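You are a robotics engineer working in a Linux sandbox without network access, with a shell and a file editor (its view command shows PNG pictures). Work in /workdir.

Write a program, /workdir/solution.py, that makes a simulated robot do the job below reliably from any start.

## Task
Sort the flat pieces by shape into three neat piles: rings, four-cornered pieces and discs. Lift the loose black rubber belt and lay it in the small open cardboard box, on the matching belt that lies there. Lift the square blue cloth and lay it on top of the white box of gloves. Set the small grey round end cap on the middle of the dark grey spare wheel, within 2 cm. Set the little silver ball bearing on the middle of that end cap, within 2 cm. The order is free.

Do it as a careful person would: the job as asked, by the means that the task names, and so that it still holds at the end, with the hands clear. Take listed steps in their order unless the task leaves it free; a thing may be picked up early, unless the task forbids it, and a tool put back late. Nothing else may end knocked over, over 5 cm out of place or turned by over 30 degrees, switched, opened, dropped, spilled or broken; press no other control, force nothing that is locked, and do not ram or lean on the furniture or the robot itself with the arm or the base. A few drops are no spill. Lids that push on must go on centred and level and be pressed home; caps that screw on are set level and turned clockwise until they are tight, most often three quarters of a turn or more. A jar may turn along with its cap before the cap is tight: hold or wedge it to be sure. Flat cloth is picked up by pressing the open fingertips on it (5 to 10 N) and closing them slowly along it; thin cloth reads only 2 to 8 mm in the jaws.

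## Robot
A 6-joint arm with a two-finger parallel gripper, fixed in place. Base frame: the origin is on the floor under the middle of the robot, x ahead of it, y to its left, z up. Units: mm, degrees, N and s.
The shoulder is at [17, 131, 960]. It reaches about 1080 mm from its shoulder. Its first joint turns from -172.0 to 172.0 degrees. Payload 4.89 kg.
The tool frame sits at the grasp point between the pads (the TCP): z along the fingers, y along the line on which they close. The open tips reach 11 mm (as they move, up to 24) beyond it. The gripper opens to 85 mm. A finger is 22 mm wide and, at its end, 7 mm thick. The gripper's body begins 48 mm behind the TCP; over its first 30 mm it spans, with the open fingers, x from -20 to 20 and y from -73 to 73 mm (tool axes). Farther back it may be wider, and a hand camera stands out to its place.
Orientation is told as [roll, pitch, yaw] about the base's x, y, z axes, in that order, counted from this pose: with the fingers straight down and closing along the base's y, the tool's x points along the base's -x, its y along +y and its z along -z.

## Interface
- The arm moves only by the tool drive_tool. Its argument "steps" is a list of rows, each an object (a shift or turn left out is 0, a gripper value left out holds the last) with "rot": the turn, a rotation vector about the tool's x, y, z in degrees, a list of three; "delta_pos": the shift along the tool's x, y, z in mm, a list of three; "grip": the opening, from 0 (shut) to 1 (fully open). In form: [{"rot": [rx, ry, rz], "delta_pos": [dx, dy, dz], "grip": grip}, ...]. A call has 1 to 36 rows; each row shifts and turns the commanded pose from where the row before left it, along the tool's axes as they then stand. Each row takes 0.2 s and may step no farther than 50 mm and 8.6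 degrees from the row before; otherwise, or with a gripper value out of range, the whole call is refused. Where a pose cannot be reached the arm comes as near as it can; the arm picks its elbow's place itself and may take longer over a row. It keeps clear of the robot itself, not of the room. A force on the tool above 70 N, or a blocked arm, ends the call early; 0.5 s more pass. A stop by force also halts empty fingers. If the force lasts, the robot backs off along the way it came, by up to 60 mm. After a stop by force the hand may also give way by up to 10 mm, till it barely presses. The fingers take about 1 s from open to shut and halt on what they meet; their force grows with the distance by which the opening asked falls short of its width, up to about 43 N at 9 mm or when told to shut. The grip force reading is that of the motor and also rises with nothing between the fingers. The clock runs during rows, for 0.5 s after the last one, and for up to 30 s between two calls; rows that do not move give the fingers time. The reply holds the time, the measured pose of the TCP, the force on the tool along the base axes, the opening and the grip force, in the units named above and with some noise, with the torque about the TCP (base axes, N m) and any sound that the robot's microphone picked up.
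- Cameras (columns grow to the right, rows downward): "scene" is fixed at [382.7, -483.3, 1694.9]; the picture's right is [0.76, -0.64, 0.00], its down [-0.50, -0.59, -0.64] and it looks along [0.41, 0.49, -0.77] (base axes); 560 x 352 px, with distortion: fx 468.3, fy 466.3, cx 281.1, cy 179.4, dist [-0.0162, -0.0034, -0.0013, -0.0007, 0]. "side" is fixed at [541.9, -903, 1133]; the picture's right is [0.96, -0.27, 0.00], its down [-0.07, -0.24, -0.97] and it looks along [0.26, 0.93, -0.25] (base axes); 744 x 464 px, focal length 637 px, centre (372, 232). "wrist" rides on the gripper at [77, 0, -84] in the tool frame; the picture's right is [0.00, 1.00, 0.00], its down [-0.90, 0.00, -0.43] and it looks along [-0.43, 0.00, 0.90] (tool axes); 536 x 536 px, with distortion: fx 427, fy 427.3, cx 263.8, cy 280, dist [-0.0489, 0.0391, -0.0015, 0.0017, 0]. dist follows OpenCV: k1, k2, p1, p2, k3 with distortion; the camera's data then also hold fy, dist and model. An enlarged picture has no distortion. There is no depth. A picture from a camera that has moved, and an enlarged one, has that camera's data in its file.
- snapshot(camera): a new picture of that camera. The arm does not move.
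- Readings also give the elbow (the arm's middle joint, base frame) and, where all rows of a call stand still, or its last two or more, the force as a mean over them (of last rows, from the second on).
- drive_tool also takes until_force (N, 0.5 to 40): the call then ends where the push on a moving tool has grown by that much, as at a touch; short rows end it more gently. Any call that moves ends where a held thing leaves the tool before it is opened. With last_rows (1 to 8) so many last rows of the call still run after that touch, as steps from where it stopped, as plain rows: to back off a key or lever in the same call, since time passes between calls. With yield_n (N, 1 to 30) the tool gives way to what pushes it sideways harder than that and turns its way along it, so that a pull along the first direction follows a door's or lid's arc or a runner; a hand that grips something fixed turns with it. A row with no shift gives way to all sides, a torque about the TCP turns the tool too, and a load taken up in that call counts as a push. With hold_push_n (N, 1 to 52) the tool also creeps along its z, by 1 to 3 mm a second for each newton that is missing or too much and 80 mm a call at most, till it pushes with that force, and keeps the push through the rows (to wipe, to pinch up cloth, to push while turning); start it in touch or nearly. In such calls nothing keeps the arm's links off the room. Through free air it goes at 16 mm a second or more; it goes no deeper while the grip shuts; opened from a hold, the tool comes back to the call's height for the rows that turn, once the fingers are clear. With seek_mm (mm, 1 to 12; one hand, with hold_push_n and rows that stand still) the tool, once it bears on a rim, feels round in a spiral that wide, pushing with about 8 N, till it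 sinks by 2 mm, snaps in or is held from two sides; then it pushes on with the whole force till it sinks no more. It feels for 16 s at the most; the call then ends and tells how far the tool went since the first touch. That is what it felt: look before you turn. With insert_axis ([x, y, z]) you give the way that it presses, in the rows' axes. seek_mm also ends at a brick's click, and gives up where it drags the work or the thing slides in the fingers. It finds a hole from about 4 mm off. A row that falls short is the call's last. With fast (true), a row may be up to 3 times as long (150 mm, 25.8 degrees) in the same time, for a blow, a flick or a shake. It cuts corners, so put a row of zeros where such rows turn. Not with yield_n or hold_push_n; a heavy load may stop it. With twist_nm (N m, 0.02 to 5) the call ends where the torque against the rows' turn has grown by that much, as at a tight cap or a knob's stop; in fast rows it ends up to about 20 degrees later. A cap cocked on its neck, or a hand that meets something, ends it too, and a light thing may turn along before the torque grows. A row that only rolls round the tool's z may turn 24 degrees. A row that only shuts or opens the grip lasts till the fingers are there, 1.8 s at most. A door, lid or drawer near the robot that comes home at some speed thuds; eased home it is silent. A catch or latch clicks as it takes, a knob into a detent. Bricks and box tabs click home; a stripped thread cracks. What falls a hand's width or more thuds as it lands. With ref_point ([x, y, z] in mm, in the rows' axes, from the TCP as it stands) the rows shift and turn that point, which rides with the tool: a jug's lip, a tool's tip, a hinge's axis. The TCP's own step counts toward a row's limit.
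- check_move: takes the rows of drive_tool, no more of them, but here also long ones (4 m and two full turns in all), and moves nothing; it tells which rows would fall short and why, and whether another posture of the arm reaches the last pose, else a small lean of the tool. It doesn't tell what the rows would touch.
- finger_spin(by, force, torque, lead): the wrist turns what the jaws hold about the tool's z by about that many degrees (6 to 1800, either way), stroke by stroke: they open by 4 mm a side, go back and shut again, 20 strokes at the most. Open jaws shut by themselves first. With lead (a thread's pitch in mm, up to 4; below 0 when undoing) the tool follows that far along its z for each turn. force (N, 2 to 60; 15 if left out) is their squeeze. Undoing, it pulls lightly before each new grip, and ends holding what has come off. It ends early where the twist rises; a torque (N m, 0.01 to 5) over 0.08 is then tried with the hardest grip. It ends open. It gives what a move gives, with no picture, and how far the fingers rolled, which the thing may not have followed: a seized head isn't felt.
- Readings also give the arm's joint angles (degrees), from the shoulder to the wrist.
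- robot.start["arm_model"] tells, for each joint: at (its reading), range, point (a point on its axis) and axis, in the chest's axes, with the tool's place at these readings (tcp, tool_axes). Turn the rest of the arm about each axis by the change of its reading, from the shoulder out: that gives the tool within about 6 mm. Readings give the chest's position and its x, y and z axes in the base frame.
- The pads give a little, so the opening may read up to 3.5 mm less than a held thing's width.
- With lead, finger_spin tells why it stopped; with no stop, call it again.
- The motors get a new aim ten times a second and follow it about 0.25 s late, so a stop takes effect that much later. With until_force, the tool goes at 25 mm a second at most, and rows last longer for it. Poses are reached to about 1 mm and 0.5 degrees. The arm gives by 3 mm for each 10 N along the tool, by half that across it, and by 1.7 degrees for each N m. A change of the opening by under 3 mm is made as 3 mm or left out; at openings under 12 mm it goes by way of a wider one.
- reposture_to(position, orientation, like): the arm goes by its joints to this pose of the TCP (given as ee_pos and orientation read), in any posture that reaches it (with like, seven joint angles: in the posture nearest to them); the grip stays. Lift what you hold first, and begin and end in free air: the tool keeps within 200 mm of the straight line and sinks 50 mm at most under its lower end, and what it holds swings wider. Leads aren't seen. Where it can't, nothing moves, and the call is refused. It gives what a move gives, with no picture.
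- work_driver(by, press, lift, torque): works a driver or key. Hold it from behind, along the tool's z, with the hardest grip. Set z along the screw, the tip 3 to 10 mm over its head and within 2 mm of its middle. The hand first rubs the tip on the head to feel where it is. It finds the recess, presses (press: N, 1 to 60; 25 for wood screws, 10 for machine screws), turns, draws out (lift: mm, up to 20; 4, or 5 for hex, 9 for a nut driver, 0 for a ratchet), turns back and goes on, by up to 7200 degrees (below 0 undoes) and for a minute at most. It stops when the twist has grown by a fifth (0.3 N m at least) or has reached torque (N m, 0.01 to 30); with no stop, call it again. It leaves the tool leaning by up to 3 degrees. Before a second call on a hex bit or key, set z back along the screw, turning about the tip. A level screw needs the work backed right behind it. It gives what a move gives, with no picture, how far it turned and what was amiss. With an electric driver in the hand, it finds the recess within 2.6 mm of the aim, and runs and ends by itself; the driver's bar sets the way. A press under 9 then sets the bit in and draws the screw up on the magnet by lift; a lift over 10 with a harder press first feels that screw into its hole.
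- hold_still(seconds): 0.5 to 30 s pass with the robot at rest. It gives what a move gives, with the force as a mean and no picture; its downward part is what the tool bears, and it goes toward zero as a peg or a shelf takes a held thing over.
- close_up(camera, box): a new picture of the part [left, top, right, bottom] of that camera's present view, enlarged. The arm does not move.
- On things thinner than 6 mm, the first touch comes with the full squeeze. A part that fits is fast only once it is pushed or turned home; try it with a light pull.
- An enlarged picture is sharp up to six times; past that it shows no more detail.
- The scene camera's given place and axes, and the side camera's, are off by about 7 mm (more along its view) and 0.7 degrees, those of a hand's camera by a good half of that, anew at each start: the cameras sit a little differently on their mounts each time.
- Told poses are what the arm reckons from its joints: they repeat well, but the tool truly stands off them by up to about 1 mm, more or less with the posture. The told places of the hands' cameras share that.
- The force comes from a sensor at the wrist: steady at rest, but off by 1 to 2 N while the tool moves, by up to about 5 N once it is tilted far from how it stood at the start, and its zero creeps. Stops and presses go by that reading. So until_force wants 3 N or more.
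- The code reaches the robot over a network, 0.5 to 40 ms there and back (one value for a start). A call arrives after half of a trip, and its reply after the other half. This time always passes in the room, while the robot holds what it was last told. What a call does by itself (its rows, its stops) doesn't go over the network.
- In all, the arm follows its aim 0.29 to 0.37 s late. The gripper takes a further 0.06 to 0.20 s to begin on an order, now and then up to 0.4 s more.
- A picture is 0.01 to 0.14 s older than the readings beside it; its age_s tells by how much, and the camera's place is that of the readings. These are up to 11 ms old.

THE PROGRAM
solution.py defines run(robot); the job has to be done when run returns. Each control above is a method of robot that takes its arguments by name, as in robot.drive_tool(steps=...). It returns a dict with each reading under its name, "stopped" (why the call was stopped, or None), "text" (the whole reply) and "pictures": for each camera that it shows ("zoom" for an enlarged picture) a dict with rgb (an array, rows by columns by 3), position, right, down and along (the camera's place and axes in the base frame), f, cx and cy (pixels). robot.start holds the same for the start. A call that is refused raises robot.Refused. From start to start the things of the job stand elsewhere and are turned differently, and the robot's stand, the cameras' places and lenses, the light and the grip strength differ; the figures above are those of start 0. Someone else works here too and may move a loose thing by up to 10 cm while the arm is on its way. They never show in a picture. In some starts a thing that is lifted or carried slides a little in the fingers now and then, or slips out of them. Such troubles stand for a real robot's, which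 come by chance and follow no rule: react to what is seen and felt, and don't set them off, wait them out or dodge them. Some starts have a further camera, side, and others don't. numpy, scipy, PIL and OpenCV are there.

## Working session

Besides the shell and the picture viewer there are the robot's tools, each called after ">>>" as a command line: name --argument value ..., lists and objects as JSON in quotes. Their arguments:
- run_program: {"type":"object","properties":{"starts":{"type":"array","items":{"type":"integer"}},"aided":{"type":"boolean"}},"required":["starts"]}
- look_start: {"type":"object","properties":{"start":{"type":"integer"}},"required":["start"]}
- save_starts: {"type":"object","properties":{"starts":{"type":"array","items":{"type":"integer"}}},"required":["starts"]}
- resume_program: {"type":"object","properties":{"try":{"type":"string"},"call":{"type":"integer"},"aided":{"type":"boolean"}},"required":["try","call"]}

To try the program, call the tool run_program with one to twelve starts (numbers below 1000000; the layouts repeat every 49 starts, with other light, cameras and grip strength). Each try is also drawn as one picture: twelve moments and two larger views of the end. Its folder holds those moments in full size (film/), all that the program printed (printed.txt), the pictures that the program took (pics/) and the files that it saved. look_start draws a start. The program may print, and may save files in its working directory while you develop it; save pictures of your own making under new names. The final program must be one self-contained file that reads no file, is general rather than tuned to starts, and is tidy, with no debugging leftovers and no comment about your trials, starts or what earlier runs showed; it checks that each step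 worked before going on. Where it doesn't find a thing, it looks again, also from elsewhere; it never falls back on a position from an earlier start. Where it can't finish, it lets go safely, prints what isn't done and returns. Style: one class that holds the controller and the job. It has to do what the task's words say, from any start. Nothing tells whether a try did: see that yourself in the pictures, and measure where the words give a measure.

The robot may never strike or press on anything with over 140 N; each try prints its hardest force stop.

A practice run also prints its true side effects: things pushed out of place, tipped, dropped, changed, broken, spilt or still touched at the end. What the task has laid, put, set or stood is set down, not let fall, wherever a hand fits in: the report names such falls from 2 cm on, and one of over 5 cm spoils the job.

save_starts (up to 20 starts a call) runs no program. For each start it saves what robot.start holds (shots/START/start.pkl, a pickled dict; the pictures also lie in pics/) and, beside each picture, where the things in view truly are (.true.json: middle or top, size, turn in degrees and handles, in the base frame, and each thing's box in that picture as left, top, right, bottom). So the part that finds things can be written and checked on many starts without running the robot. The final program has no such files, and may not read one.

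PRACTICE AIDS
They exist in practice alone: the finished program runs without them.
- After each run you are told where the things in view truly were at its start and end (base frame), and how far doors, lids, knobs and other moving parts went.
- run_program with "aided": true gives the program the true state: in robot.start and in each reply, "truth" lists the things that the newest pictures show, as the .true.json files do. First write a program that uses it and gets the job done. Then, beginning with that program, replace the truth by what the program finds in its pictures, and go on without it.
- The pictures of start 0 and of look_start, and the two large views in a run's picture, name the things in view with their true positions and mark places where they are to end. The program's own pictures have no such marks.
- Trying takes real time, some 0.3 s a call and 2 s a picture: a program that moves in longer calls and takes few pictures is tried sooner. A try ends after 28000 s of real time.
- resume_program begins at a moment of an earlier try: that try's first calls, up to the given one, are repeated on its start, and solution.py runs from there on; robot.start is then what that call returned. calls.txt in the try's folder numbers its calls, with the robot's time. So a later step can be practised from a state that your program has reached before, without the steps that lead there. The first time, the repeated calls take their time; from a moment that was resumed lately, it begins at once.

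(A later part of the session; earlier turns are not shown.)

>>> run_program --starts '[1,2,4,12,18,20,21,22]' --aided true

```text
start 1: the program ran to its end; ended at 38 s after 31 calls; force stops 0; side effects: none; picture: runs/014_start1/film.png
truly, at the start (base frame, mm): roll end cap middle [729.0, 54.0, 788.0], turned 3.0 degrees; spare wheel middle [969.0, 140.0, 791.0], turned 128.0 degrees; ball bearing middle [759.0, -63.0, 783.0], turned 84.0 degrees; new belt middle [925.0, 400.0, 786.0]; belt box middle [783.0, 357.0, 796.0], turned -158.0 degrees; microfibre cloth middle [732.0, -202.0, 783.0], its own corners [[612.0, -90.0, 783.0], [618.0, -314.0, 784.0], [845.0, -309.0, 783.0], [838.0, -85.0, 784.0]], 100% lying open; box of nitrile gloves middle [966.0, -200.0, 813.0], turned -4.0 degrees; boxed belt middle [783.0, 357.0, 790.0]; belt box lid middle [827.0, 247.0, 845.0], turned to 150.0 degrees (shut 0.0, open 150.0)
truly, at the end (base frame, mm): roll end cap middle [729.0, 54.0, 788.0], turned 3.0 degrees; spare wheel middle [969.0, 140.0, 791.0], turned 128.0 degrees; ball bearing middle [759.0, -63.0, 783.0], turned 84.0 degrees; new belt middle [925.0, 400.0, 786.0]; belt box middle [783.0, 357.0, 796.0], turned -158.0 degrees; microfibre cloth middle [732.0, -202.0, 783.0], its own corners [[612.0, -90.0, 783.0], [618.0, -314.0, 784.0], [845.0, -309.0, 783.0], [838.0, -85.0, 784.0]], 100% lying open; box of nitrile gloves middle [966.0, -200.0, 813.0], turned -4.0 degrees; drill clutch ring middle [1052.0, -356.0, 978.0], turned to 60.0 degrees (shut 0.0, open 120.0); yellow direction slider middle [1009.0, -376.0, 951.0], slid to 0.0 (shut -5.0, open 5.0); brown cordless drill middle [986.0, -387.0, 916.0], turned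 25.0 degrees; drill chuck middle [1081.0, -343.0, 978.0], turned to 0.0 degrees (shut 0.0, open 360.0); brown-band battery middle [1005.0, -378.0, 811.0], turned 25.0 degrees; sole plate screw middle [1112.0, -6.0, 828.0], turned -90.0 degrees; sole plate screw middle [1170.0, 3.0, 852.0], turned -90.0 degrees; black pen torch middle [1186.0, -200.0, 791.0], turned -90.0 degrees; piece of grit middle [959.0, -498.0, 782.0], turned -90.0 degrees
truly, parts that move: belt box lid turns from 0 (shut) to 150 (open) degrees: 150 at the start, 150 to 150 on the way, 150 at the end; worn bristle barrel turns from 0 (shut) to 360 (open) degrees: -0 at the start, -0 to -0 on the way, -0 at the end; white height cam turns from 0 (shut) to 180 (open) degrees: 0 at the start, 0 to 0 on the way, 0 at the end; yellow direction slider slides from -5 (shut) to 5 (open) mm: 0 at the start, 0 to 0 on the way, 0 at the end; drill clutch ring turns from 0 (shut) to 120 (open) degrees: 60 at the start, 60 to 60 on the way, 60 at the end; drill chuck turns from 0 (shut) to 360 (open) degrees: 0 at the start, 0 to 0 on the way, 0 at the end; east vacuum wheel turns from 0 (shut) to 360 (open) degrees: 0 at the start, 0 to 0 on the way, 0 at the end
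go [ 369.7  442.3 1130.    55.     0.     0. ] err [-0.5 -0.3  0.1 -0.1  0.2 -0. ] F [0.1, 0.3, 0.4] w 85.2  2.1
go [ 502.3  309.7 1130.    35.     0.     0. ] err [ 1.1  0.7  0.5  0.2 -0.1  0.2] F [-0.4, 0.2, -0.4] w 85.2  3.9
go [ 581.6  139.8 1130.    15.     0.     0. ] err [-0.8 -0.6  0.1  0.1 -0.2 -0.1] F [-0.1, 0.2, 0.3] w 85.2  5.6
go [ 597.9  -47.1 1130.    -5.     0.     0. ] err [-0.3  0.6 -0.1  0.2  0.1 -0.1] F [0.0, 0.1, 0.5] w 85.2  7.3
go [ 549.4 -228.2 1130.   -25.     0.     0. ] err [-0.9  0.4  0.4 -0.5  0.   0. ] F [-0.4, 0.4, 0.0] w 85.2  9.1
go [682.9 248.8 950.  -65.   10.    0. ] err [-1.   0.7  1.   0.2  0.  -0.1] F [-0.4, 0.1, 0.1] w 85.2  12.2
go [732.8 180.3 950.   15.  -20.    0. ] err [-0.3 -0.3  0.3  0.2  0.4 -0. ] F [-0.6, 0.0, -0.2] w 85.2  15.7
go [723.8  96.  950.   95.   10.    0. ] err [ 0.1 -0.  -0.3 -0.3 -0.2  0.2] F [-0.2, -0.3, 0.5] w 85.2  19.3
go [750.8 341.1 950.   26.3   0.    0. ] err [-0.3 -0.   1.   0.2  0.2  0.1] F [-0.2, 0.4, 0.3] w 85.2  22.0
go [881.2 379.7 930.   24.8   6.    0. ] err [ 0.  -0.1 -1.7 -0.2 -0.3  0. ] F [0.0, -0.4, 0.2] w 85.2  23.6
go [713.   44.9 895.   29.6   0.    0. ] err [ 0.5 -0.9  0.3  0.1  0.1  0.1] F [0.0, -0.3, 0.0] w 85.2  26.5
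go [743.1 -53.8 895.  -30.2   0.    0. ] err [ 0.1  1.  -0.2 -0.   0.1  0.1] F [-0.1, 0.1, 0.4] w 85.2  29.3
go [947.6 136.7 903.    8.8   4.    0. ] err [-0.1  0.5 -0.4 -0.2 -0.1 -0.2] F [0.1, 0.0, 0.2] w 85.2  31.9
go [ 947.6  137.2 1000.     8.6    9.9   -1.4] err [ 0.4 -0.6 -0.  -0.  -0.   0.1] F [-0.2, -0.1, -0.1] w 85.2  33.3
go [ 647.5 -176.6 1053.   -16.7    0.     0. ] err [ 0.7 -0.8 -0.5  0.4 -0.1  0.3] F [0.1, -0.3, 0.1] w 85.2  36.0
go [ 883.6 -181.8 1066.   -12.4    4.     0. ] err [-0.4 -0.9  0.1 -0.2 -0.1 -0.4] F [0.0, 0.3, -0.1] w 85.2  37.9

start 2: the program ran to its end; ended at 40 s after 31 calls; force stops 0; side effects: none; picture: runs/014_start2/film.png
truly, at the start (base frame, mm): roll end cap middle [734.0, 300.0, 788.0], turned -86.0 degrees; spare wheel middle [894.0, 226.0, 791.0], turned -116.0 degrees; ball bearing middle [603.0, -38.0, 783.0], turned -28.0 degrees; new belt middle [825.0, 350.0, 786.0]; belt box middle [579.0, 337.0, 796.0], turned 31.0 degrees; microfibre cloth middle [632.0, -252.0, 783.0], its own corners [[512.0, -140.0, 783.0], [518.0, -364.0, 784.0], [745.0, -359.0, 783.0], [738.0, -135.0, 784.0]], 100% lying open; box of nitrile gloves middle [839.0, -172.0, 813.0], turned 77.0 degrees
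truly, at the end (base frame, mm): roll end cap middle [734.0, 300.0, 788.0], turned -86.0 degrees; spare wheel middle [894.0, 226.0, 791.0], turned -116.0 degrees; ball bearing middle [603.0, -38.0, 783.0], turned -28.0 degrees; new belt middle [825.0, 350.0, 786.0]; belt box middle [579.0, 337.0, 796.0], turned 31.0 degrees; microfibre cloth middle [632.0, -252.0, 783.0], its own corners [[512.0, -140.0, 783.0], [518.0, -364.0, 784.0], [745.0, -359.0, 783.0], [738.0, -135.0, 784.0]], 100% lying open; box of nitrile gloves middle [839.0, -172.0, 813.0], turned 77.0 degrees; drill clutch ring middle [952.0, -406.0, 978.0], turned to 60.0 degrees (shut 0.0, open 120.0); drill chuck middle [981.0, -393.0, 978.0], turned to 0.0 degrees (shut 0.0, open 360.0); brown cordless drill middle [886.0, -437.0, 916.0], turned 25.0 degrees; drill trigger middle [923.0, -420.0, 934.0], slid to -0.0 (shut 0.0, open 8.0); brown-band battery middle [905.0, -428.0, 811.0], turned 25.0 degrees; black pen torch middle [1086.0, -250.0, 791.0], turned -90.0 degrees
truly, parts that move: belt box lid turns from 0 (shut) to 150 (open) degrees: 150 at the start, 150 to 150 on the way, 150 at the end; worn bristle barrel turns from 0 (shut) to 360 (open) degrees: -0 at the start, -0 to -0 on the way, -0 at the end; white height cam turns from 0 (shut) to 180 (open) degrees: 0 at the start, 0 to 0 on the way, 0 at the end; west vacuum wheel turns from 0 (shut) to 360 (open) degrees: -0 at the start, -0 to -0 on the way, -0 at the end; drill trigger slides from 0 (shut) to 8 (open) mm: -0 at the start, -0 to -0 on the way, -0 at the end; drill clutch ring turns from 0 (shut) to 120 (open) degrees: 60 at the start, 60 to 60 on the way, 60 at the end; drill chuck turns from 0 (shut) to 360 (open)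 degrees: 0 at the start, 0 to 0 on the way, 0 at the end
go [ 549.4 -228.2 1130.   -25.     0.     0. ] err [ 0.6  0.6 -0.3 -0.2 -0.1  0. ] F [0.5, 0.3, 0.2] w 85.2  1.5
go [ 597.9  -47.1 1130.    -5.     0.     0. ] err [-0.6 -0.8  0.2  0.1  0.3 -0.1] F [0.9, 0.1, 0.2] w 85.2  4.0
go [ 581.6  139.8 1130.    15.     0.     0. ] err [-0.6 -0.2  0.3  0.1 -0.3 -0.3] F [0.1, -0.1, 0.2] w 85.2  5.7
go [ 502.3  309.7 1130.    35.     0.     0. ] err [-0.3  0.2  1.5  0.2  0.2  0.4] F [0.4, -0.5, 0.1] w 85.2  7.4
go [ 369.7  442.3 1130.    55.     0.     0. ] err [ 1.   1.5  0.  -0.2  0.2  0.1] F [0.4, -0.2, 0.0] w 85.2  9.9
go [682.9 248.8 950.  -65.   10.    0. ] err [-0.1 -1.5  0.7 -0.   0.4 -0.2] F [-0.3, 1.0, -0.3] w 85.2  14.0
go [732.8 180.3 950.   15.  -20.    0. ] err [-0.5  1.2 -0.4  0.  -0.1  0.3] F [0.2, 0.9, 0.5] w 85.2  17.6
go [723.8  96.  950.   95.   10.    0. ] err [ 0.7 -0.5  1.   0.1  0.1 -0.2] F [0.5, 0.2, 0.1] w 85.2  21.1
go [548.9 317.5 950.   33.    0.    0. ] err [-0.7  0.4 -1.1 -0.3 -0.2 -0.4] F [0.1, -0.1, 0.3] w 85.2  23.8
go [796.3 336.9 930.   24.6   0.    0. ] err [ 1.2  1.   0.   0.3 -0.1  0.3] F [-0.1, -0.6, 0.0] w 85.2  25.6
go [721.9 286.1 895.   49.    0.    0. ] err [-0.6 -0.4 -0.4 -0.3  0.4  0.1] F [0.7, 0.1, 0.8] w 85.2  27.5
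go [586.9 -29.1 895.  -29.    0.    0. ] err [ 1.6 -0.5  2.2  0.1 -0.2 -0.2] F [0.0, 0.1, 1.0] w 85.2  30.6
go [880.4 222.3 903.   15.2   0.    0. ] err [-0.6  1.1 -0.4 -0.2  0.3 -0.4] F [0.3, -0.3, 0.1] w 85.2  33.6
go [ 879.9  223.5 1000.    15.     0.    -0. ] err [ 0.1 -0.1 -0.3  0.5  0.2  0.1] F [-0.1, -0.1, 0.2] w 85.2  34.9
go [ 551.2 -216.4 1053.   -23.8    0.     0. ] err [-1.8  0.8  2.5 -0.2 -0.3 -0.2] F [1.0, 0.3, -0.7] w 85.2  38.2
go [ 774.1 -157.7 1066.   -12.5    0.     0. ] err [ 1.1  0.3  0.3  0.2 -0.   0.1] F [0.5, 0.1, 0.1] w 85.2  40.4

start 4: the program ran to its end; ended at 39 s after 31 calls; force stops 0; side effects: none; picture: runs/014_start4/film.png
truly, at the start (base frame, mm): roll end cap middle [773.0, 291.0, 788.0], turned -24.0 degrees; spare wheel middle [961.0, 234.0, 791.0], turned -116.0 degrees; ball bearing middle [609.0, 252.0, 783.0], turned 102.0 degrees; new belt middle [925.0, 450.0, 786.0]; belt box middle [771.0, 634.0, 796.0], turned -149.0 degrees; microfibre cloth middle [732.0, -152.0, 783.0], its own corners [[612.0, -40.0, 783.0], [619.0, -264.0, 784.0], [845.0, -259.0, 783.0], [838.0, -35.0, 784.0]], 100% lying open; box of nitrile gloves middle [977.0, -90.0, 813.0], turned -171.0 degrees
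truly, at the end (base frame, mm): roll end cap middle [773.0, 291.0, 788.0], turned -24.0 degrees; spare wheel middle [961.0, 234.0, 791.0], turned -116.0 degrees; ball bearing middle [609.0, 252.0, 783.0], turned 102.0 degrees; new belt middle [925.0, 450.0, 786.0]; belt box middle [771.0, 634.0, 796.0], turned -149.0 degrees; microfibre cloth middle [732.0, -152.0, 783.0], its own corners [[612.0, -40.0, 783.0], [619.0, -264.0, 784.0], [845.0, -259.0, 783.0], [838.0, -35.0, 784.0]], 100% lying open; box of nitrile gloves middle [977.0, -90.0, 813.0], turned -171.0 degrees; drill clutch ring middle [1052.0, -306.0, 978.0], turned to 60.0 degrees (shut 0.0, open 120.0); drill chuck middle [1081.0, -293.0, 978.0], turned to 0.0 degrees (shut 0.0, open 360.0); drill trigger middle [1023.0, -320.0, 934.0], slid to -0.0 (shut 0.0, open 8.0); brown cordless drill middle [986.0, -337.0, 916.0], turned 25.0 degrees; sole plate screw middle [1112.0, 44.0, 828.0], turned -90.0 degrees; brown-band battery middle [1005.0, -328.0, 811.0], turned 25.0 degrees; black pen torch middle [1186.0, -150.0, 791.0], turned -90.0 degrees
truly, parts that move: belt box lid turns from 0 (shut) to 150 (open) degrees: 150 at the start, 150 to 150 on the way, 150 at the end; worn bristle barrel turns from 0 (shut) to 360 (open) degrees: -0 at the start, -0 to -0 on the way, -0 at the end; white height cam turns from 0 (shut) to 180 (open) degrees: 0 at the start, 0 to 0 on the way, 0 at the end; west vacuum wheel turns from 0 (shut) to 360 (open) degrees: -0 at the start, -0 to -0 on the way, -0 at the end; east vacuum wheel turns from 0 (shut) to 360 (open) degrees: 0 at the start, 0 to 0 on the way, 0 at the end; drill trigger slides from 0 (shut) to 8 (open) mm: -0 at the start, -0 to -0 on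 the way, -0 at the end; drill clutch ring turns from 0 (shut) to 120 (open) degrees: 60 at the start, 60 to 60 on the way, 60 at the end; drill chuck turns from 0 (shut) to 360 (open) degrees: 0 at the start, 0 to 0 on the way, 0 at the end
go [ 369.7  442.3 1130.    55.     0.     0. ] err [ 0.1 -0.  -0.1 -0.  -0.  -0.4] F [0.2, 0.0, -0.1] w 85.3  2.0
go [ 502.3  309.7 1130.    35.     0.     0. ] err [-0.2  0.2 -1.2 -0.1 -0.1  0.5] F [0.1, 0.6, -0.2] w 85.3  3.8
go [ 581.6  139.8 1130.    15.     0.     0. ] err [0.6 0.4 0.4 0.2 0.1 0.3] F [0.2, 0.3, 0.1] w 85.3  5.4
go [ 597.9  -47.1 1130.    -5.     0.     0. ] err [-1.  -0.6  1.5 -0.1  0.1 -0.4] F [-0.3, 0.2, -0.1] w 85.3  7.2
go [ 549.4 -228.2 1130.   -25.     0.     0. ] err [ 0.1  0.2  0.4 -0.2 -0.1  0.1] F [0.0, 0.2, 0.0] w 85.3  8.8
go [682.9 248.8 950.  -65.   10.    0. ] err [-1.3  0.8 -0.9  0.   0.3  0.2] F [-0.4, -0.2, 0.3] w 85.3  11.8
go [732.8 180.3 950.   15.  -20.    0. ] err [ 0.  -0.2 -0.1  0.5 -0.   0.2] F [-0.5, 0.4, -0.5] w 85.3  15.2
go [723.8  96.  950.   95.   10.    0. ] err [ 0.1  0.1  0.4 -0.3 -0.3 -0. ] F [0.4, 0.5, 0.5] w 85.3  18.7
go [730.7 598.1 950.   41.7   6.    0. ] err [ 0.5 -0.6  1.4 -0.  -0.1  0.4] F [-0.1, 0.4, -0.2] w 85.3  22.5
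go [871.4 422.1 930.   27.5  10.    0. ] err [-1.2  0.9 -0.2  0.2  0.  -0.3] F [0.0, 0.2, 0.6] w 85.3  25.2
go [760.5 277.5 895.   47.2   0.    0. ] err [-0.8  0.2 -0.5 -0.2  0.2  0.1] F [-0.1, 0.6, 0.1] w 85.3  27.2
go [ 5.906e+02  2.521e+02  8.950e+02 -3.000e-01  0.000e+00  0.000e+00] err [ 0.7 -0.5  0.5  0.2 -0.2 -0.2] F [0.1, 0.0, 0.0] w 85.3  30.3
go [936.3 227.6 903.   14.6   6.    0. ] err [ 0.1 -1.4  0.7  0.   0.2  0.1] F [0.3, 0.2, 0.4] w 85.3  32.9
go [ 936.3  226.2 1000.    14.6    9.9   -1.4] err [-0.1  0.4 -1.1 -0.1 -0.2 -0.1] F [0.2, 0.4, -0.4] w 85.3  34.1
go [ 645.9 -132.5 1053.   -12.7    0.     0. ] err [-1.2 -0.  -0.7 -0.1  0.1  0.4] F [0.1, 0.0, 0.0] w 85.3  37.0
go [ 893.1  -81.8 1066.    -5.6    4.     0. ] err [-0.   0.6 -0.4 -0.  -0.1 -0.2] F [-0.2, 0.2, 0.0] w 85.3  38.8

start 12: the program ran to its end; ended at 39 s after 31 calls; force stops 0; side effects: none; picture: runs/014_start12/film.png
truly, at the start (base frame, mm): roll end cap middle [783.0, 468.0, 788.0], turned -108.0 degrees; spare wheel middle [876.0, 266.0, 791.0], turned 30.0 degrees; ball bearing middle [761.0, 296.0, 783.0], turned 14.0 degrees; new belt middle [875.0, 450.0, 786.0]; belt box middle [745.0, 705.0, 796.0], turned 12.0 degrees; microfibre cloth middle [682.0, -152.0, 783.0], its own corners [[562.0, -40.0, 783.0], [569.0, -264.0, 784.0], [795.0, -259.0, 783.0], [788.0, -35.0, 784.0]], 100% lying open; box of nitrile gloves middle [942.0, -114.0, 813.0], turned 8.0 degrees
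truly, at the end (base frame, mm): roll end cap middle [783.0, 468.0, 788.0], turned -108.0 degrees; spare wheel middle [876.0, 266.0, 791.0], turned 30.0 degrees; ball bearing middle [761.0, 296.0, 783.0], turned 14.0 degrees; new belt middle [875.0, 450.0, 786.0]; belt box middle [745.0, 705.0, 796.0], turned 12.0 degrees; microfibre cloth middle [682.0, -152.0, 783.0], its own corners [[562.0, -40.0, 783.0], [569.0, -264.0, 784.0], [795.0, -259.0, 783.0], [788.0, -35.0, 784.0]], 100% lying open; box of nitrile gloves middle [942.0, -114.0, 813.0], turned 8.0 degrees; drill clutch ring middle [1002.0, -306.0, 978.0], turned to 60.0 degrees (shut 0.0, open 120.0); drill chuck middle [1031.0, -293.0, 978.0], turned to 0.0 degrees (shut 0.0, open 360.0); yellow direction slider middle [959.0, -326.0, 951.0], slid to 0.0 (shut -5.0, open 5.0); drill trigger middle [973.0, -320.0, 934.0], slid to -0.0 (shut 0.0, open 8.0); brown cordless drill middle [936.0, -337.0, 916.0], turned 25.0 degrees; brown-band battery middle [955.0, -328.0, 811.0], turned 25.0 degrees; black pen torch middle [1136.0, -150.0, 791.0], turned -90.0 degrees
truly, parts that move: worn bristle barrel turns from 0 (shut) to 360 (open) degrees: -0 at the start, -0 to -0 on the way, -0 at the end; belt box lid turns from 0 (shut) to 150 (open) degrees: 150 at the start, 150 to 150 on the way, 150 at the end; white height cam turns from 0 (shut) to 180 (open) degrees: 0 at the start, 0 to 0 on the way, 0 at the end; west vacuum wheel turns from 0 (shut) to 360 (open) degrees: -0 at the start, -0 to -0 on the way, -0 at the end; yellow direction slider slides from -5 (shut) to 5 (open) mm: 0 at the start, 0 to 0 on the way, 0 at the end; drill clutch ring turns from 0 (shut) to 120 (open) degrees: 60 at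 the start, 60 to 60 on the way, 60 at the end; drill chuck turns from 0 (shut) to 360 (open) degrees: 0 at the start, 0 to 0 on the way, 0 at the end; drill trigger slides from 0 (shut) to 8 (open) mm: -0 at the start, -0 to -0 on the way, -0 at the end
go [ 549.4 -228.2 1130.   -25.     0.     0. ] err [-0.  -0.3 -0.3  0.   0.   0. ] F [-0.2, 0.2, -0.1] w 85.2  1.6
go [ 597.9  -47.1 1130.    -5.     0.     0. ] err [-0.   0.6  0.1  0.1  0.1 -0.1] F [-0.2, -0.2, -0.5] w 85.2  3.3
go [ 581.6  139.8 1130.    15.     0.     0. ] err [-0.1  0.3  0.6 -0.  -0.1  0.1] F [0.5, -0.5, 0.0] w 85.2  5.0
go [ 502.3  309.7 1130.    35.     0.     0. ] err [ 0.5  0.2  0.4 -0.1 -0.  -0.1] F [-0.3, -0.3, 0.2] w 85.2  6.6
go [ 369.7  442.3 1130.    55.     0.     0. ] err [-0.1 -0.2  0.3  0.   0.1 -0. ] F [0.2, -0.1, -0.2] w 85.2  8.6
go [682.9 248.8 950.  -65.   10.    0. ] err [-0.3 -0.6 -1.7  0.1  0.  -0.1] F [0.3, 0.3, 0.0] w 85.2  12.7
go [732.8 180.3 950.   15.  -20.    0. ] err [-0.3  0.9  0.3  0.   0.1  0.3] F [-0.7, 1.2, -0.3] w 85.2  16.2
go [723.8  96.  950.   95.   10.    0. ] err [ 0.3 -0.7  1.1  0.1 -0.1 -0.2] F [-0.3, -0.3, -0.1] w 85.2  19.7
go [698.3 656.9 950.   45.8  10.    0. ] err [ 1.   0.1 -1.9 -0.2 -0.3  0.2] F [-0.3, -0.8, -0.1] w 85.2  23.1
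go [837.8 429.4 930.   28.9   4.    0. ] err [-0.6  1.4  0.8 -0.1 -0.1 -0. ] F [0.1, 0.6, -0.1] w 85.2  25.9
go [773.2 452.4 895.   57.9   0.    0. ] err [ 0.4  0.3  0.   0.2  0.3 -0.2] F [-0.4, -0.1, -0.2] w 85.2  28.0
go [742.6 296.7 895.   -2.1   0.    0. ] err [ 0.9 -0.8  0.6 -0.2  0.  -0.1] F [-0.5, 0.5, 0.8] w 85.2  31.5
go [862.6 261.6 903.   18.1   0.    0. ] err [-0.3  0.3 -0.6  0.  -0.4 -0.2] F [-0.6, -0.5, -0.2] w 85.2  33.2
go [ 862.4  262.  1000.    18.1    0.    -0. ] err [-0.4 -0.3 -0.2 -0.   0.2  0.2] F [0.0, 0.2, -0.1] w 85.2  34.5
go [ 596.2 -131.  1053.   -13.7    0.     0. ] err [ 0.5 -1.2  0.2  0.1  0.1  0.3] F [1.0, 0.4, -0.4] w 85.2  37.4
go [ 867.4 -104.4 1066.    -7.4    2.     0. ] err [ 0.4  0.8 -1.  -0.  -0.4 -0.3] F [0.5, 0.2, -0.8] w 85.2  39.4

start 18: the program ran to its end; ended at 40 s after 31 calls; force stops 0; side effects: none; picture: runs/014_start18/film.png
truly, at the start (base frame, mm): roll end cap middle [840.0, 157.0, 788.0], turned 125.0 degrees; spare wheel middle [948.0, 189.0, 791.0], turned -56.0 degrees; ball bearing middle [749.0, 102.0, 783.0], turned -125.0 degrees; new belt middle [925.0, 400.0, 786.0]; belt box middle [858.0, 595.0, 796.0], turned -150.0 degrees; microfibre cloth middle [732.0, -202.0, 783.0], its own corners [[612.0, -90.0, 783.0], [618.0, -314.0, 784.0], [845.0, -309.0, 783.0], [838.0, -85.0, 784.0]], 100% lying open; box of nitrile gloves middle [1003.0, -182.0, 813.0], turned -67.0 degrees
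truly, at the end (base frame, mm): roll end cap middle [840.0, 157.0, 788.0], turned 125.0 degrees; spare wheel middle [948.0, 189.0, 791.0], turned -56.0 degrees; ball bearing middle [749.0, 102.0, 783.0], turned -125.0 degrees; new belt middle [925.0, 400.0, 786.0]; belt box middle [858.0, 595.0, 796.0], turned -150.0 degrees; microfibre cloth middle [732.0, -202.0, 783.0], its own corners [[612.0, -90.0, 783.0], [618.0, -314.0, 784.0], [845.0, -309.0, 783.0], [838.0, -85.0, 784.0]], 100% lying open; box of nitrile gloves middle [1003.0, -182.0, 813.0], turned -67.0 degrees; drill clutch ring middle [1052.0, -356.0, 978.0], turned to 60.0 degrees (shut 0.0, open 120.0); yellow direction slider middle [1009.0, -376.0, 951.0], slid to 0.0 (shut -5.0, open 5.0); drill chuck middle [1081.0, -343.0, 978.0], turned to 0.0 degrees (shut 0.0, open 360.0); brown cordless drill middle [986.0, -387.0, 916.0], turned 25.0 degrees; drill trigger middle [1023.0, -370.0, 934.0], slid to -0.0 (shut 0.0, open 8.0); sole plate screw middle [1112.0, -6.0, 828.0], turned -90.0 degrees; brown-band battery middle [1005.0, -378.0, 811.0], turned 25.0 degrees; black pen torch middle [1186.0, -200.0, 791.0], turned -90.0 degrees
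truly, parts that move: belt box lid turns from 0 (shut) to 150 (open) degrees: 150 at the start, 150 to 150 on the way, 150 at the end; worn bristle barrel turns from 0 (shut) to 360 (open) degrees: -0 at the start, -0 to -0 on the way, -0 at the end; new bristle barrel turns from 0 (shut) to 360 (open) degrees: 0 at the start, 0 to 0 on the way, 0 at the end; white height cam turns from 0 (shut) to 180 (open) degrees: 0 at the start, 0 to 0 on the way, 0 at the end; west vacuum wheel turns from 0 (shut) to 360 (open) degrees: -0 at the start, -0 to -0 on the way, -0 at the end; east vacuum wheel turns from 0 (shut) to 360 (open) degrees: 0 at the start, 0 to 0 on the way, 0 at the end; yellow direction slider slides from -5 (shut) to 5 (open) mm: 0 at the start, 0 to 0 on the way, 0 at the end; drill trigger slides from 0 (shut) to 8 (open) mm: -0 at the start, -0 to -0 on the way, -0 at the end
go [ 369.7  442.3 1130.    55.     0.     0. ] err [-0.2 -0.2  0.1 -0.1 -0.2  0. ] F [0.3, -0.1, -0.2] w 85.2  2.5
go [ 502.3  309.7 1130.    35.     0.     0. ] err [0.7 0.  0.3 0.3 0.3 0.5] F [0.5, 0.1, -0.2] w 85.2  4.2
go [ 581.6  139.8 1130.    15.     0.     0. ] err [-0.5 -0.1  0.9 -0.3  0.1 -0.3] F [0.3, 0.4, 0.3] w 85.2  6.1
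go [ 597.9  -47.1 1130.    -5.     0.     0. ] err [ 0.4 -0.2  0.5 -0.1  0.   0.1] F [0.2, -0.1, 0.2] w 85.2  7.9
go [ 549.4 -228.2 1130.   -25.     0.     0. ] err [-0.6  0.1  0.3  0.  -0.  -0.3] F [0.7, 0.3, 0.2] w 85.2  9.7
go [682.9 248.8 950.  -65.   10.    0. ] err [-0.5  0.6  0.9 -0.1 -0.1 -0.2] F [0.4, 0.0, -0.3] w 85.2  12.8
go [732.8 180.3 950.   15.  -20.    0. ] err [ 0.7  0.2  0.6  0.3  0.  -0. ] F [-0.1, 0.8, 0.3] w 85.2  16.3
go [723.8  96.  950.   95.   10.    0. ] err [ 0.6  0.7  0.1 -0.   0.1 -0.2] F [0.7, 0.2, 0.7] w 85.2  19.8
go [798.7 550.8 950.   36.7  12.    0. ] err [-0.2 -1.2 -1.2 -0.1  0.1 -0.3] F [0.6, -1.0, 0.6] w 85.2  23.6
go [881.2 379.7 930.   24.8   6.    0. ] err [-0.6  2.   0.   0.5 -0.1  0.3] F [0.7, -0.5, 0.6] w 85.2  26.3
go [825.2 146.1 895.   36.4   0.    0. ] err [-1.4  0.4 -0.5 -0.5  0.1 -0.1] F [0.5, 0.0, 0.2] w 85.2  28.6
go [731.4 107.3 895.  -16.6   0.    0. ] err [ 0.3 -0.2  0.6  0.1 -0.1 -0. ] F [0.4, -0.2, 1.1] w 85.2  31.1
go [930.6 185.3 903.   12.    2.    0. ] err [ 0.3 -1.1 -0.6 -0.2 -0.2 -0.2] F [0.3, -0.1, 0.8] w 85.2  34.1
go [ 930.9  184.2 1000.    11.8    7.9   -1.1] err [-0.3 -0.1  0.8  0.   0.1  0.2] F [0.5, -0.4, 0.3] w 85.2  35.4
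go [ 647.5 -176.6 1053.   -16.7    0.     0. ] err [ 0.7 -0.8 -0.1  0.2  0.2 -0.1] F [0.5, 0.2, 0.9] w 85.2  38.5
go [ 901.4 -162.4 1066.   -10.9    8.     0. ] err [ 0.7  0.6 -0.7  0.1 -0.1  0.1] F [0.6, 0.2, 0.4] w 85.2  40.4

start 20: the program ran to its end; ended at 39 s after 31 calls; force stops 0; side effects: none; picture: runs/014_start20/film.png
truly, at the start (base frame, mm): roll end cap middle [582.0, 81.0, 788.0], turned -153.0 degrees; spare wheel middle [758.0, 189.0, 791.0], turned 65.0 degrees; ball bearing middle [740.0, 47.0, 783.0], turned -91.0 degrees; new belt middle [825.0, 450.0, 786.0]; belt box middle [577.0, 702.0, 796.0], turned -152.0 degrees; microfibre cloth middle [632.0, -152.0, 783.0], its own corners [[512.0, -40.0, 783.0], [519.0, -264.0, 784.0], [745.0, -259.0, 783.0], [738.0, -35.0, 784.0]], 100% lying open; box of nitrile gloves middle [866.0, -111.0, 813.0], turned 56.0 degrees; belt box lid middle [633.0, 597.0, 845.0], turned to 150.0 degrees (shut 0.0, open 150.0)
truly, at the end (base frame, mm): roll end cap middle [582.0, 81.0, 788.0], turned -153.0 degrees; spare wheel middle [758.0, 189.0, 791.0], turned 65.0 degrees; ball bearing middle [740.0, 47.0, 783.0], turned -91.0 degrees; new belt middle [825.0, 450.0, 786.0]; belt box middle [577.0, 702.0, 796.0], turned -152.0 degrees; microfibre cloth middle [632.0, -152.0, 783.0], its own corners [[512.0, -40.0, 783.0], [519.0, -264.0, 784.0], [745.0, -259.0, 783.0], [738.0, -35.0, 784.0]], 100% lying open; box of nitrile gloves middle [866.0, -111.0, 813.0], turned 56.0 degrees; drill clutch ring middle [952.0, -306.0, 978.0], turned to 60.0 degrees (shut 0.0, open 120.0); drill chuck middle [981.0, -292.0, 978.0], turned to 0.0 degrees (shut 0.0, open 360.0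); yellow direction slider middle [909.0, -326.0, 951.0], slid to 0.0 (shut -5.0, open 5.0); drill trigger middle [923.0, -319.0, 934.0], slid to -0.0 (shut 0.0, open 8.0); brown cordless drill middle [886.0, -336.0, 916.0], turned 25.0 degrees; brown-band battery middle [905.0, -327.0, 811.0], turned 25.0 degrees; black pen torch middle [1086.0, -150.0, 791.0], turned -90.0 degrees
truly, parts that move: belt box lid turns from 0 (shut) to 150 (open) degrees: 150 at the start, 150 to 150 on the way, 150 at the end; drill trigger slides from 0 (shut) to 8 (open) mm: -0 at the start, -0 to -0 on the way, -0 at the end; drill clutch ring turns from 0 (shut) to 120 (open) degrees: 60 at the start, 60 to 60 on the way, 60 at the end; yellow direction slider slides from -5 (shut) to 5 (open) mm: 0 at the start, 0 to 0 on the way, 0 at the end; worn bristle barrel turns from 0 (shut) to 360 (open) degrees: -0 at the start, -0 to -0 on the way, -0 at the end; white height cam turns from 0 (shut) to 180 (open) degrees: 0 at the start, 0 to 0 on the way, 0 at the end; west vacuum wheel turns from 0 (shut) to 360 (open) degrees: -0 at the start, -0 to -0 on the way, -0 at the end; drill chuck turns from 0 (shut) to 360 (open) degrees: 0 at the start, 0 to 0 on the way, 0 at the end
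go [ 369.7  442.3 1130.    55.     0.     0. ] err [-0.8  0.   0.2  0.  -0.3 -0.1] F [0.6, 0.9, -0.4] w 85.3  2.1
go [ 502.3  309.7 1130.    35.     0.     0. ] err [ 0.3  0.4 -0.5  0.1  0.1  0.2] F [0.7, 0.8, -0.2] w 85.3  3.9
go [ 581.6  139.8 1130.    15.     0.     0. ] err [-0.8  0.1 -0.6  0.2 -0.1  0.1] F [0.1, 0.8, 0.1] w 85.3  5.6
go [ 597.9  -47.1 1130.    -5.     0.     0. ] err [-0.2 -0.6  0.5 -0.1  0.   0.1] F [0.6, 0.5, 0.2] w 85.3  7.3
go [ 549.4 -228.2 1130.   -25.     0.     0. ] err [-0.6  0.1  0.2 -0.1  0.2  0.4] F [0.2, 0.6, 0.0] w 85.3  9.0
go [682.9 248.8 950.  -65.   10.    0. ] err [ 0.4 -0.3 -3.8 -0.1  0.3 -0.4] F [0.6, 0.6, 0.1] w 85.3  12.2
go [732.8 180.3 950.   15.  -20.    0. ] err [-0.3 -0.6  0.5  0.2  0.2  0.1] F [0.4, 1.3, 0.7] w 85.3  15.8
go [723.8  96.  950.   95.   10.    0. ] err [ 0.3 -0.  -0.  -0.2  0.  -0.1] F [0.0, 1.2, 0.7] w 85.3  19.3
go [555.7 673.1 950.   53.6   0.    0. ] err [-2.5 -0.3 -0.7  0.5 -0.1  0. ] F [0.1, 0.5, -0.2] w 85.3  23.0
go [797.8 434.  930.   30.5   0.    0. ] err [-1.  -1.8  0.2 -0.4 -0.3  0.1] F [0.2, 1.0, -0.1] w 85.3  25.3
go [566.7  70.8 895.   33.8   0.    0. ] err [ 0.9 -0.  -0.9  0.1  0.3 -0.1] F [0.6, 0.9, 0.4] w 85.3  28.4
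go [722.8  53.6 895.  -21.    0.    0. ] err [ 0.3  0.5  0.  -0.2 -0.1 -0.2] F [0.3, 0.8, 1.0] w 85.3  30.9
go [744.4 185.3 903.   15.2   0.    0. ] err [-0.7  0.4  0.1  0.  -0.2  0.1] F [0.7, 0.3, 0.7] w 85.3  33.0
go [ 743.7  185.7 1000.    15.2    0.    -0. ] err [ 0.  -0.2 -0.3 -0.1  0.3 -0. ] F [0.0, 1.1, 0.7] w 85.3  34.4
go [ 546.7 -129.3 1053.   -14.9    0.     0. ] err [ 0.6 -0.9  0.2  0.2 -0.1 -0. ] F [0.3, 0.3, 0.2] w 85.3  36.9
go [ 800.2 -101.9 1066.    -7.8    0.     0. ] err [-0.3  0.5  0.2  0.  -0.2 -0.1] F [0.4, 0.8, 0.4] w 85.3  38.8

start 21: the program ran to its end; ended at 39 s after 31 calls; force stops 0; side effects: none; picture: runs/014_start21/film.png
truly, at the start (base frame, mm): roll end cap middle [659.0, 292.0, 788.0], turned -55.0 degrees; spare wheel middle [643.0, 127.0, 791.0], turned 94.0 degrees; ball bearing middle [604.0, 30.0, 783.0], turned -61.0 degrees; new belt middle [875.0, 400.0, 786.0]; belt box middle [696.0, 595.0, 796.0], turned -108.0 degrees; microfibre cloth middle [682.0, -202.0, 783.0], its own corners [[562.0, -90.0, 783.0], [569.0, -314.0, 784.0], [795.0, -309.0, 783.0], [788.0, -85.0, 784.0]], 100% lying open; box of nitrile gloves middle [897.0, -160.0, 813.0], turned -103.0 degrees
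truly, at the end (base frame, mm): roll end cap middle [659.0, 292.0, 788.0], turned -55.0 degrees; spare wheel middle [643.0, 127.0, 791.0], turned 94.0 degrees; ball bearing middle [604.0, 30.0, 783.0], turned -61.0 degrees; new belt middle [875.0, 400.0, 786.0]; belt box middle [696.0, 595.0, 796.0], turned -108.0 degrees; microfibre cloth middle [682.0, -202.0, 783.0], its own corners [[562.0, -90.0, 783.0], [569.0, -314.0, 784.0], [795.0, -309.0, 783.0], [788.0, -85.0, 784.0]], 100% lying open; box of nitrile gloves middle [897.0, -160.0, 813.0], turned -103.0 degrees; drill clutch ring middle [1002.0, -356.0, 978.0], turned to 60.0 degrees (shut 0.0, open 120.0); yellow direction slider middle [959.0, -376.0, 951.0], slid to 0.0 (shut -5.0, open 5.0); drill chuck middle [1031.0, -342.0, 978.0], turned to 0.0 degrees (shut 0.0, open 360.0); brown cordless drill middle [936.0, -386.0, 916.0], turned 25.0 degrees; brown-band battery middle [955.0, -377.0, 811.0], turned 25.0 degrees; black pen torch middle [1136.0, -200.0, 791.0], turned -90.0 degrees
truly, parts that move: belt box lid turns from 0 (shut) to 150 (open) degrees: 150 at the start, 150 to 150 on the way, 150 at the end; worn bristle barrel turns from 0 (shut) to 360 (open) degrees: -0 at the start, -0 to -0 on the way, -0 at the end; white height cam turns from 0 (shut) to 180 (open) degrees: 0 at the start, 0 to 0 on the way, 0 at the end; west vacuum wheel turns from 0 (shut) to 360 (open) degrees: -0 at the start, -0 to -0 on the way, -0 at the end; drill clutch ring turns from 0 (shut) to 120 (open) degrees: 60 at the start, 60 to 60 on the way, 60 at the end; drill chuck turns from 0 (shut) to 360 (open) degrees: 0 at the start, 0 to 0 on the way, 0 at the end; yellow direction slider slides from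 -5 (shut) to 5 (open) mm: 0 at the start, 0 to 0 on the way, 0 at the end
go [ 369.7  442.3 1130.    55.     0.     0. ] err [-0.3  0.4  0.2  0.1 -0.1 -0.2] F [-0.5, 0.1, -0.1] w 85.3  2.1
go [ 502.3  309.7 1130.    35.     0.     0. ] err [ 0.2 -0.9 -1.2 -0.3 -0.1  0.3] F [-0.2, -0.2, 0.0] w 85.3  3.9
go [ 581.6  139.8 1130.    15.     0.     0. ] err [ 0.6  0.   0.7  0.4  0.1 -0.1] F [-0.1, -0.5, -0.4] w 85.3  5.7
go [ 597.9  -47.1 1130.    -5.     0.     0. ] err [-1.  -0.1 -0.9 -0.3 -0.   0.2] F [-0.4, -0.4, 0.1] w 85.3  7.4
go [ 549.4 -228.2 1130.   -25.     0.     0. ] err [ 0.7 -0.3  0.3  0.3  0.2  0.1] F [-0.2, -0.1, -0.2] w 85.3  9.2
go [682.9 248.8 950.  -65.   10.    0. ] err [ 1.2 -0.9 -1.1 -0.   0.2 -0.1] F [-0.8, -0.2, 0.3] w 85.3  13.2
go [732.8 180.3 950.   15.  -20.    0. ] err [ 0.1  0.  -0.1 -0.  -0.3  0.2] F [-0.6, 0.6, 0.5] w 85.3  16.8
go [723.8  96.  950.   95.   10.    0. ] err [-0.7  0.3 -0.1 -0.3  0.  -0.2] F [0.2, -0.4, 0.0] w 85.3  21.3
go [669.8 570.5 950.   43.1   0.    0. ] err [-1.3  0.8 -0.1  0.2 -0.2 -0.2] F [-0.1, 0.0, -0.1] w 85.3  24.2
go [846.7 386.1 930.   26.1   0.    0. ] err [ 0.1 -1.2 -1.3 -0.1  0.1  0.4] F [-0.3, -0.2, 0.0] w 85.3  26.2
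go [647.4 277.7 895.   51.    0.    0. ] err [ 0.1  0.2  0.7  0.   0.  -0.4] F [0.0, -0.4, 0.2] w 85.3  28.6
go [586.9  36.9 895.  -21.8   0.    0. ] err [ 0.6 -0.4 -0.5  0.  -0.2 -0.2] F [0.1, -0.7, 0.1] w 85.3  31.7
go [629.3 124.  903.   12.3   0.    0. ] err [-0.4  1.1  0.5  0.   0.2  0.1] F [-0.3, -0.6, 0.2] w 85.3  33.9
go [ 628.9  125.1 1000.    12.3    0.    -0. ] err [-0.1 -0.5  0.  -0.  -0.1 -0. ] F [-0.4, -0.4, 0.0] w 85.3  35.2
go [ 598.  -174.7 1053.   -18.     0.     0. ] err [ 0.4 -0.3 -0.7  0.2 -0.4  0.3] F [0.0, -0.5, 0.1] w 85.3  37.4
go [ 831.7 -147.5 1066.   -10.8    0.     0. ] err [-0.1  0.2  0.1 -0.4  0.2 -0.1] F [-0.3, -0.3, 0.3] w 85.3  39.3

start 22: the program ran to its end; ended at 39 s after 31 calls; force stops 0; side effects: none; picture: runs/014_start22/film.png
truly, at the start (base frame, mm): roll end cap middle [633.0, 119.0, 788.0], turned -16.0 degrees; spare wheel middle [772.0, 269.0, 791.0], turned -45.0 degrees; ball bearing middle [691.0, -65.0, 783.0], turned 164.0 degrees; new belt middle [825.0, 400.0, 786.0]; belt box middle [552.0, 270.0, 796.0], turned 13.0 degrees; microfibre cloth middle [632.0, -202.0, 783.0], its own corners [[512.0, -90.0, 783.0], [519.0, -314.0, 784.0], [745.0, -309.0, 783.0], [738.0, -85.0, 784.0]], 100% lying open; box of nitrile gloves middle [831.0, -77.0, 813.0], turned -91.0 degrees; brown cordless drill middle [886.0, -386.0, 916.0], turned 25.0 degrees
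truly, at the end (base frame, mm): roll end cap middle [633.0, 119.0, 788.0], turned -16.0 degrees; spare wheel middle [772.0, 269.0, 791.0], turned -45.0 degrees; ball bearing middle [691.0, -65.0, 783.0], turned 164.0 degrees; new belt middle [825.0, 400.0, 786.0]; belt box middle [552.0, 270.0, 796.0], turned 13.0 degrees; microfibre cloth middle [632.0, -202.0, 783.0], its own corners [[512.0, -90.0, 783.0], [519.0, -314.0, 784.0], [745.0, -309.0, 783.0], [738.0, -85.0, 784.0]], 100% lying open; box of nitrile gloves middle [831.0, -77.0, 813.0], turned -91.0 degrees; drill clutch ring middle [952.0, -356.0, 978.0], turned to 60.0 degrees (shut 0.0, open 120.0); sole plate screw middle [1012.0, -6.0, 828.0], turned -90.0 degrees; drill chuck middle [981.0, -342.0, 978.0], turned to 0.0 degrees (shut 0.0, open 360.0); drill trigger middle [923.0, -369.0, 934.0], slid to -0.0 (shut 0.0, open 8.0); brown cordless drill middle [886.0, -386.0, 916.0], turned 25.0 degrees; sole plate screw middle [1070.0, 3.0, 852.0], turned -90.0 degrees; worn bristle barrel middle [1036.0, 141.0, 820.0], turned to -0.0 degrees (shut 0.0, open 360.0); brown-band battery middle [905.0, -377.0, 811.0], turned 25.0 degrees
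truly, parts that move: yellow direction slider slides from -5 (shut) to 5 (open) mm: 0 at the start, 0 to 0 on the way, 0 at the end; belt box lid turns from 0 (shut) to 150 (open) degrees: 150 at the start, 150 to 150 on the way, 150 at the end; worn bristle barrel turns from 0 (shut) to 360 (open) degrees: -0 at the start, -0 to -0 on the way, -0 at the end; white height cam turns from 0 (shut) to 180 (open) degrees: 0 at the start, 0 to 0 on the way, 0 at the end; west vacuum wheel turns from 0 (shut) to 360 (open) degrees: -0 at the start, -0 to -0 on the way, -0 at the end; drill trigger slides from 0 (shut) to 8 (open) mm: -0 at the start, -0 to -0 on the way, -0 at the end; drill clutch ring turns from 0 (shut) to 120 (open) degrees: 60 at the start, 60 to 60 on the way, 60 at the end; drill chuck turns from 0 (shut) to 360 (open) degrees: 0 at the start, 0 to 0 on the way, 0 at the end
go [ 549.4 -228.2 1130.   -25.     0.     0. ] err [-0.3  0.6  0.2  0.1 -0.1  0.1] F [-0.4, -1.0, 1.0] w 85.2  1.7
go [ 597.9  -47.1 1130.    -5.     0.     0. ] err [-0.1 -0.5 -0.9 -0.2  0.3 -0.3] F [-0.1, -0.8, 0.4] w 85.2  3.4
go [ 581.6  139.8 1130.    15.     0.     0. ] err [ 0.4 -0.2  1.4  0.1 -0.4  0.1] F [0.0, -0.6, 0.3] w 85.2  5.1
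go [ 502.3  309.7 1130.    35.     0.     0. ] err [-0.6  0.4 -0.1  0.2  0.4  0. ] F [-0.8, -0.6, 0.8] w 85.2  6.8
go [ 369.7  442.3 1130.    55.     0.     0. ] err [ 0.1 -0.  -0.3 -0.1 -0.1 -0.1] F [0.9, -0.7, 0.5] w 85.2  8.5
go [682.9 248.8 950.  -65.   10.    0. ] err [ 0.2 -0.4 -0.6 -0.1  0.  -0.1] F [0.9, -0.1, 1.0] w 85.2  12.7
go [732.8 180.3 950.   15.  -20.    0. ] err [-0.1  0.6 -0.4  0.1  0.1 -0. ] F [0.2, -1.3, -0.5] w 85.2  16.2
go [723.8  96.  950.   95.   10.    0. ] err [-0.2 -0.9  0.2 -0.3  0.1  0.2] F [-0.3, -0.2, 1.6] w 85.2  19.7
go [520.5 252.7 950.   28.8   0.    0. ] err [-0.8 -0.3 -0.3  0.2 -0.1  0. ] F [0.4, -0.7, 0.2] w 85.2  22.4
go [797.1 385.4 930.   27.6   0.    0. ] err [-0.2  0.8  0.  -0.2 -0.1  0. ] F [0.0, 0.1, 0.7] w 85.2  24.5
go [618.2 108.  895.   36.7   0.    0. ] err [ 1.5 -1.6 -0.6  0.2 -0.   0.1] F [0.0, -0.2, 0.3] w 85.2  27.2
go [675.2 -55.5 895.  -30.9   0.    0. ] err [ 0.3  0.4  0.9 -0.1  0.1  0.2] F [-0.4, -0.6, 1.3] w 85.2  30.1
go [758.9 264.  903.   20.7   0.    0. ] err [-0.9  0.4 -0.9  0.2  0.1 -0.3] F [0.2, -0.9, 0.5] w 85.2  32.8
go [ 758.   264.4 1000.    20.9    0.    -0. ] err [ 0.  -0.3 -0.4 -0.1 -0.1  0.2] F [0.0, -0.6, 1.1] w 85.2  34.1
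go [ 548.8 -172.6 1053.   -19.5    0.     0. ] err [-0.1 -0.7  0.3 -0.   0.1 -0.1] F [0.8, -0.3, 0.8] w 85.2  37.0
go [ 764.9  -70.4 1066.    -5.7    0.     0. ] err [ 0.2  1.  -0.3 -0.2 -0.   0.1] F [0.1, -0.4, 0.6] w 85.2  39.1
```

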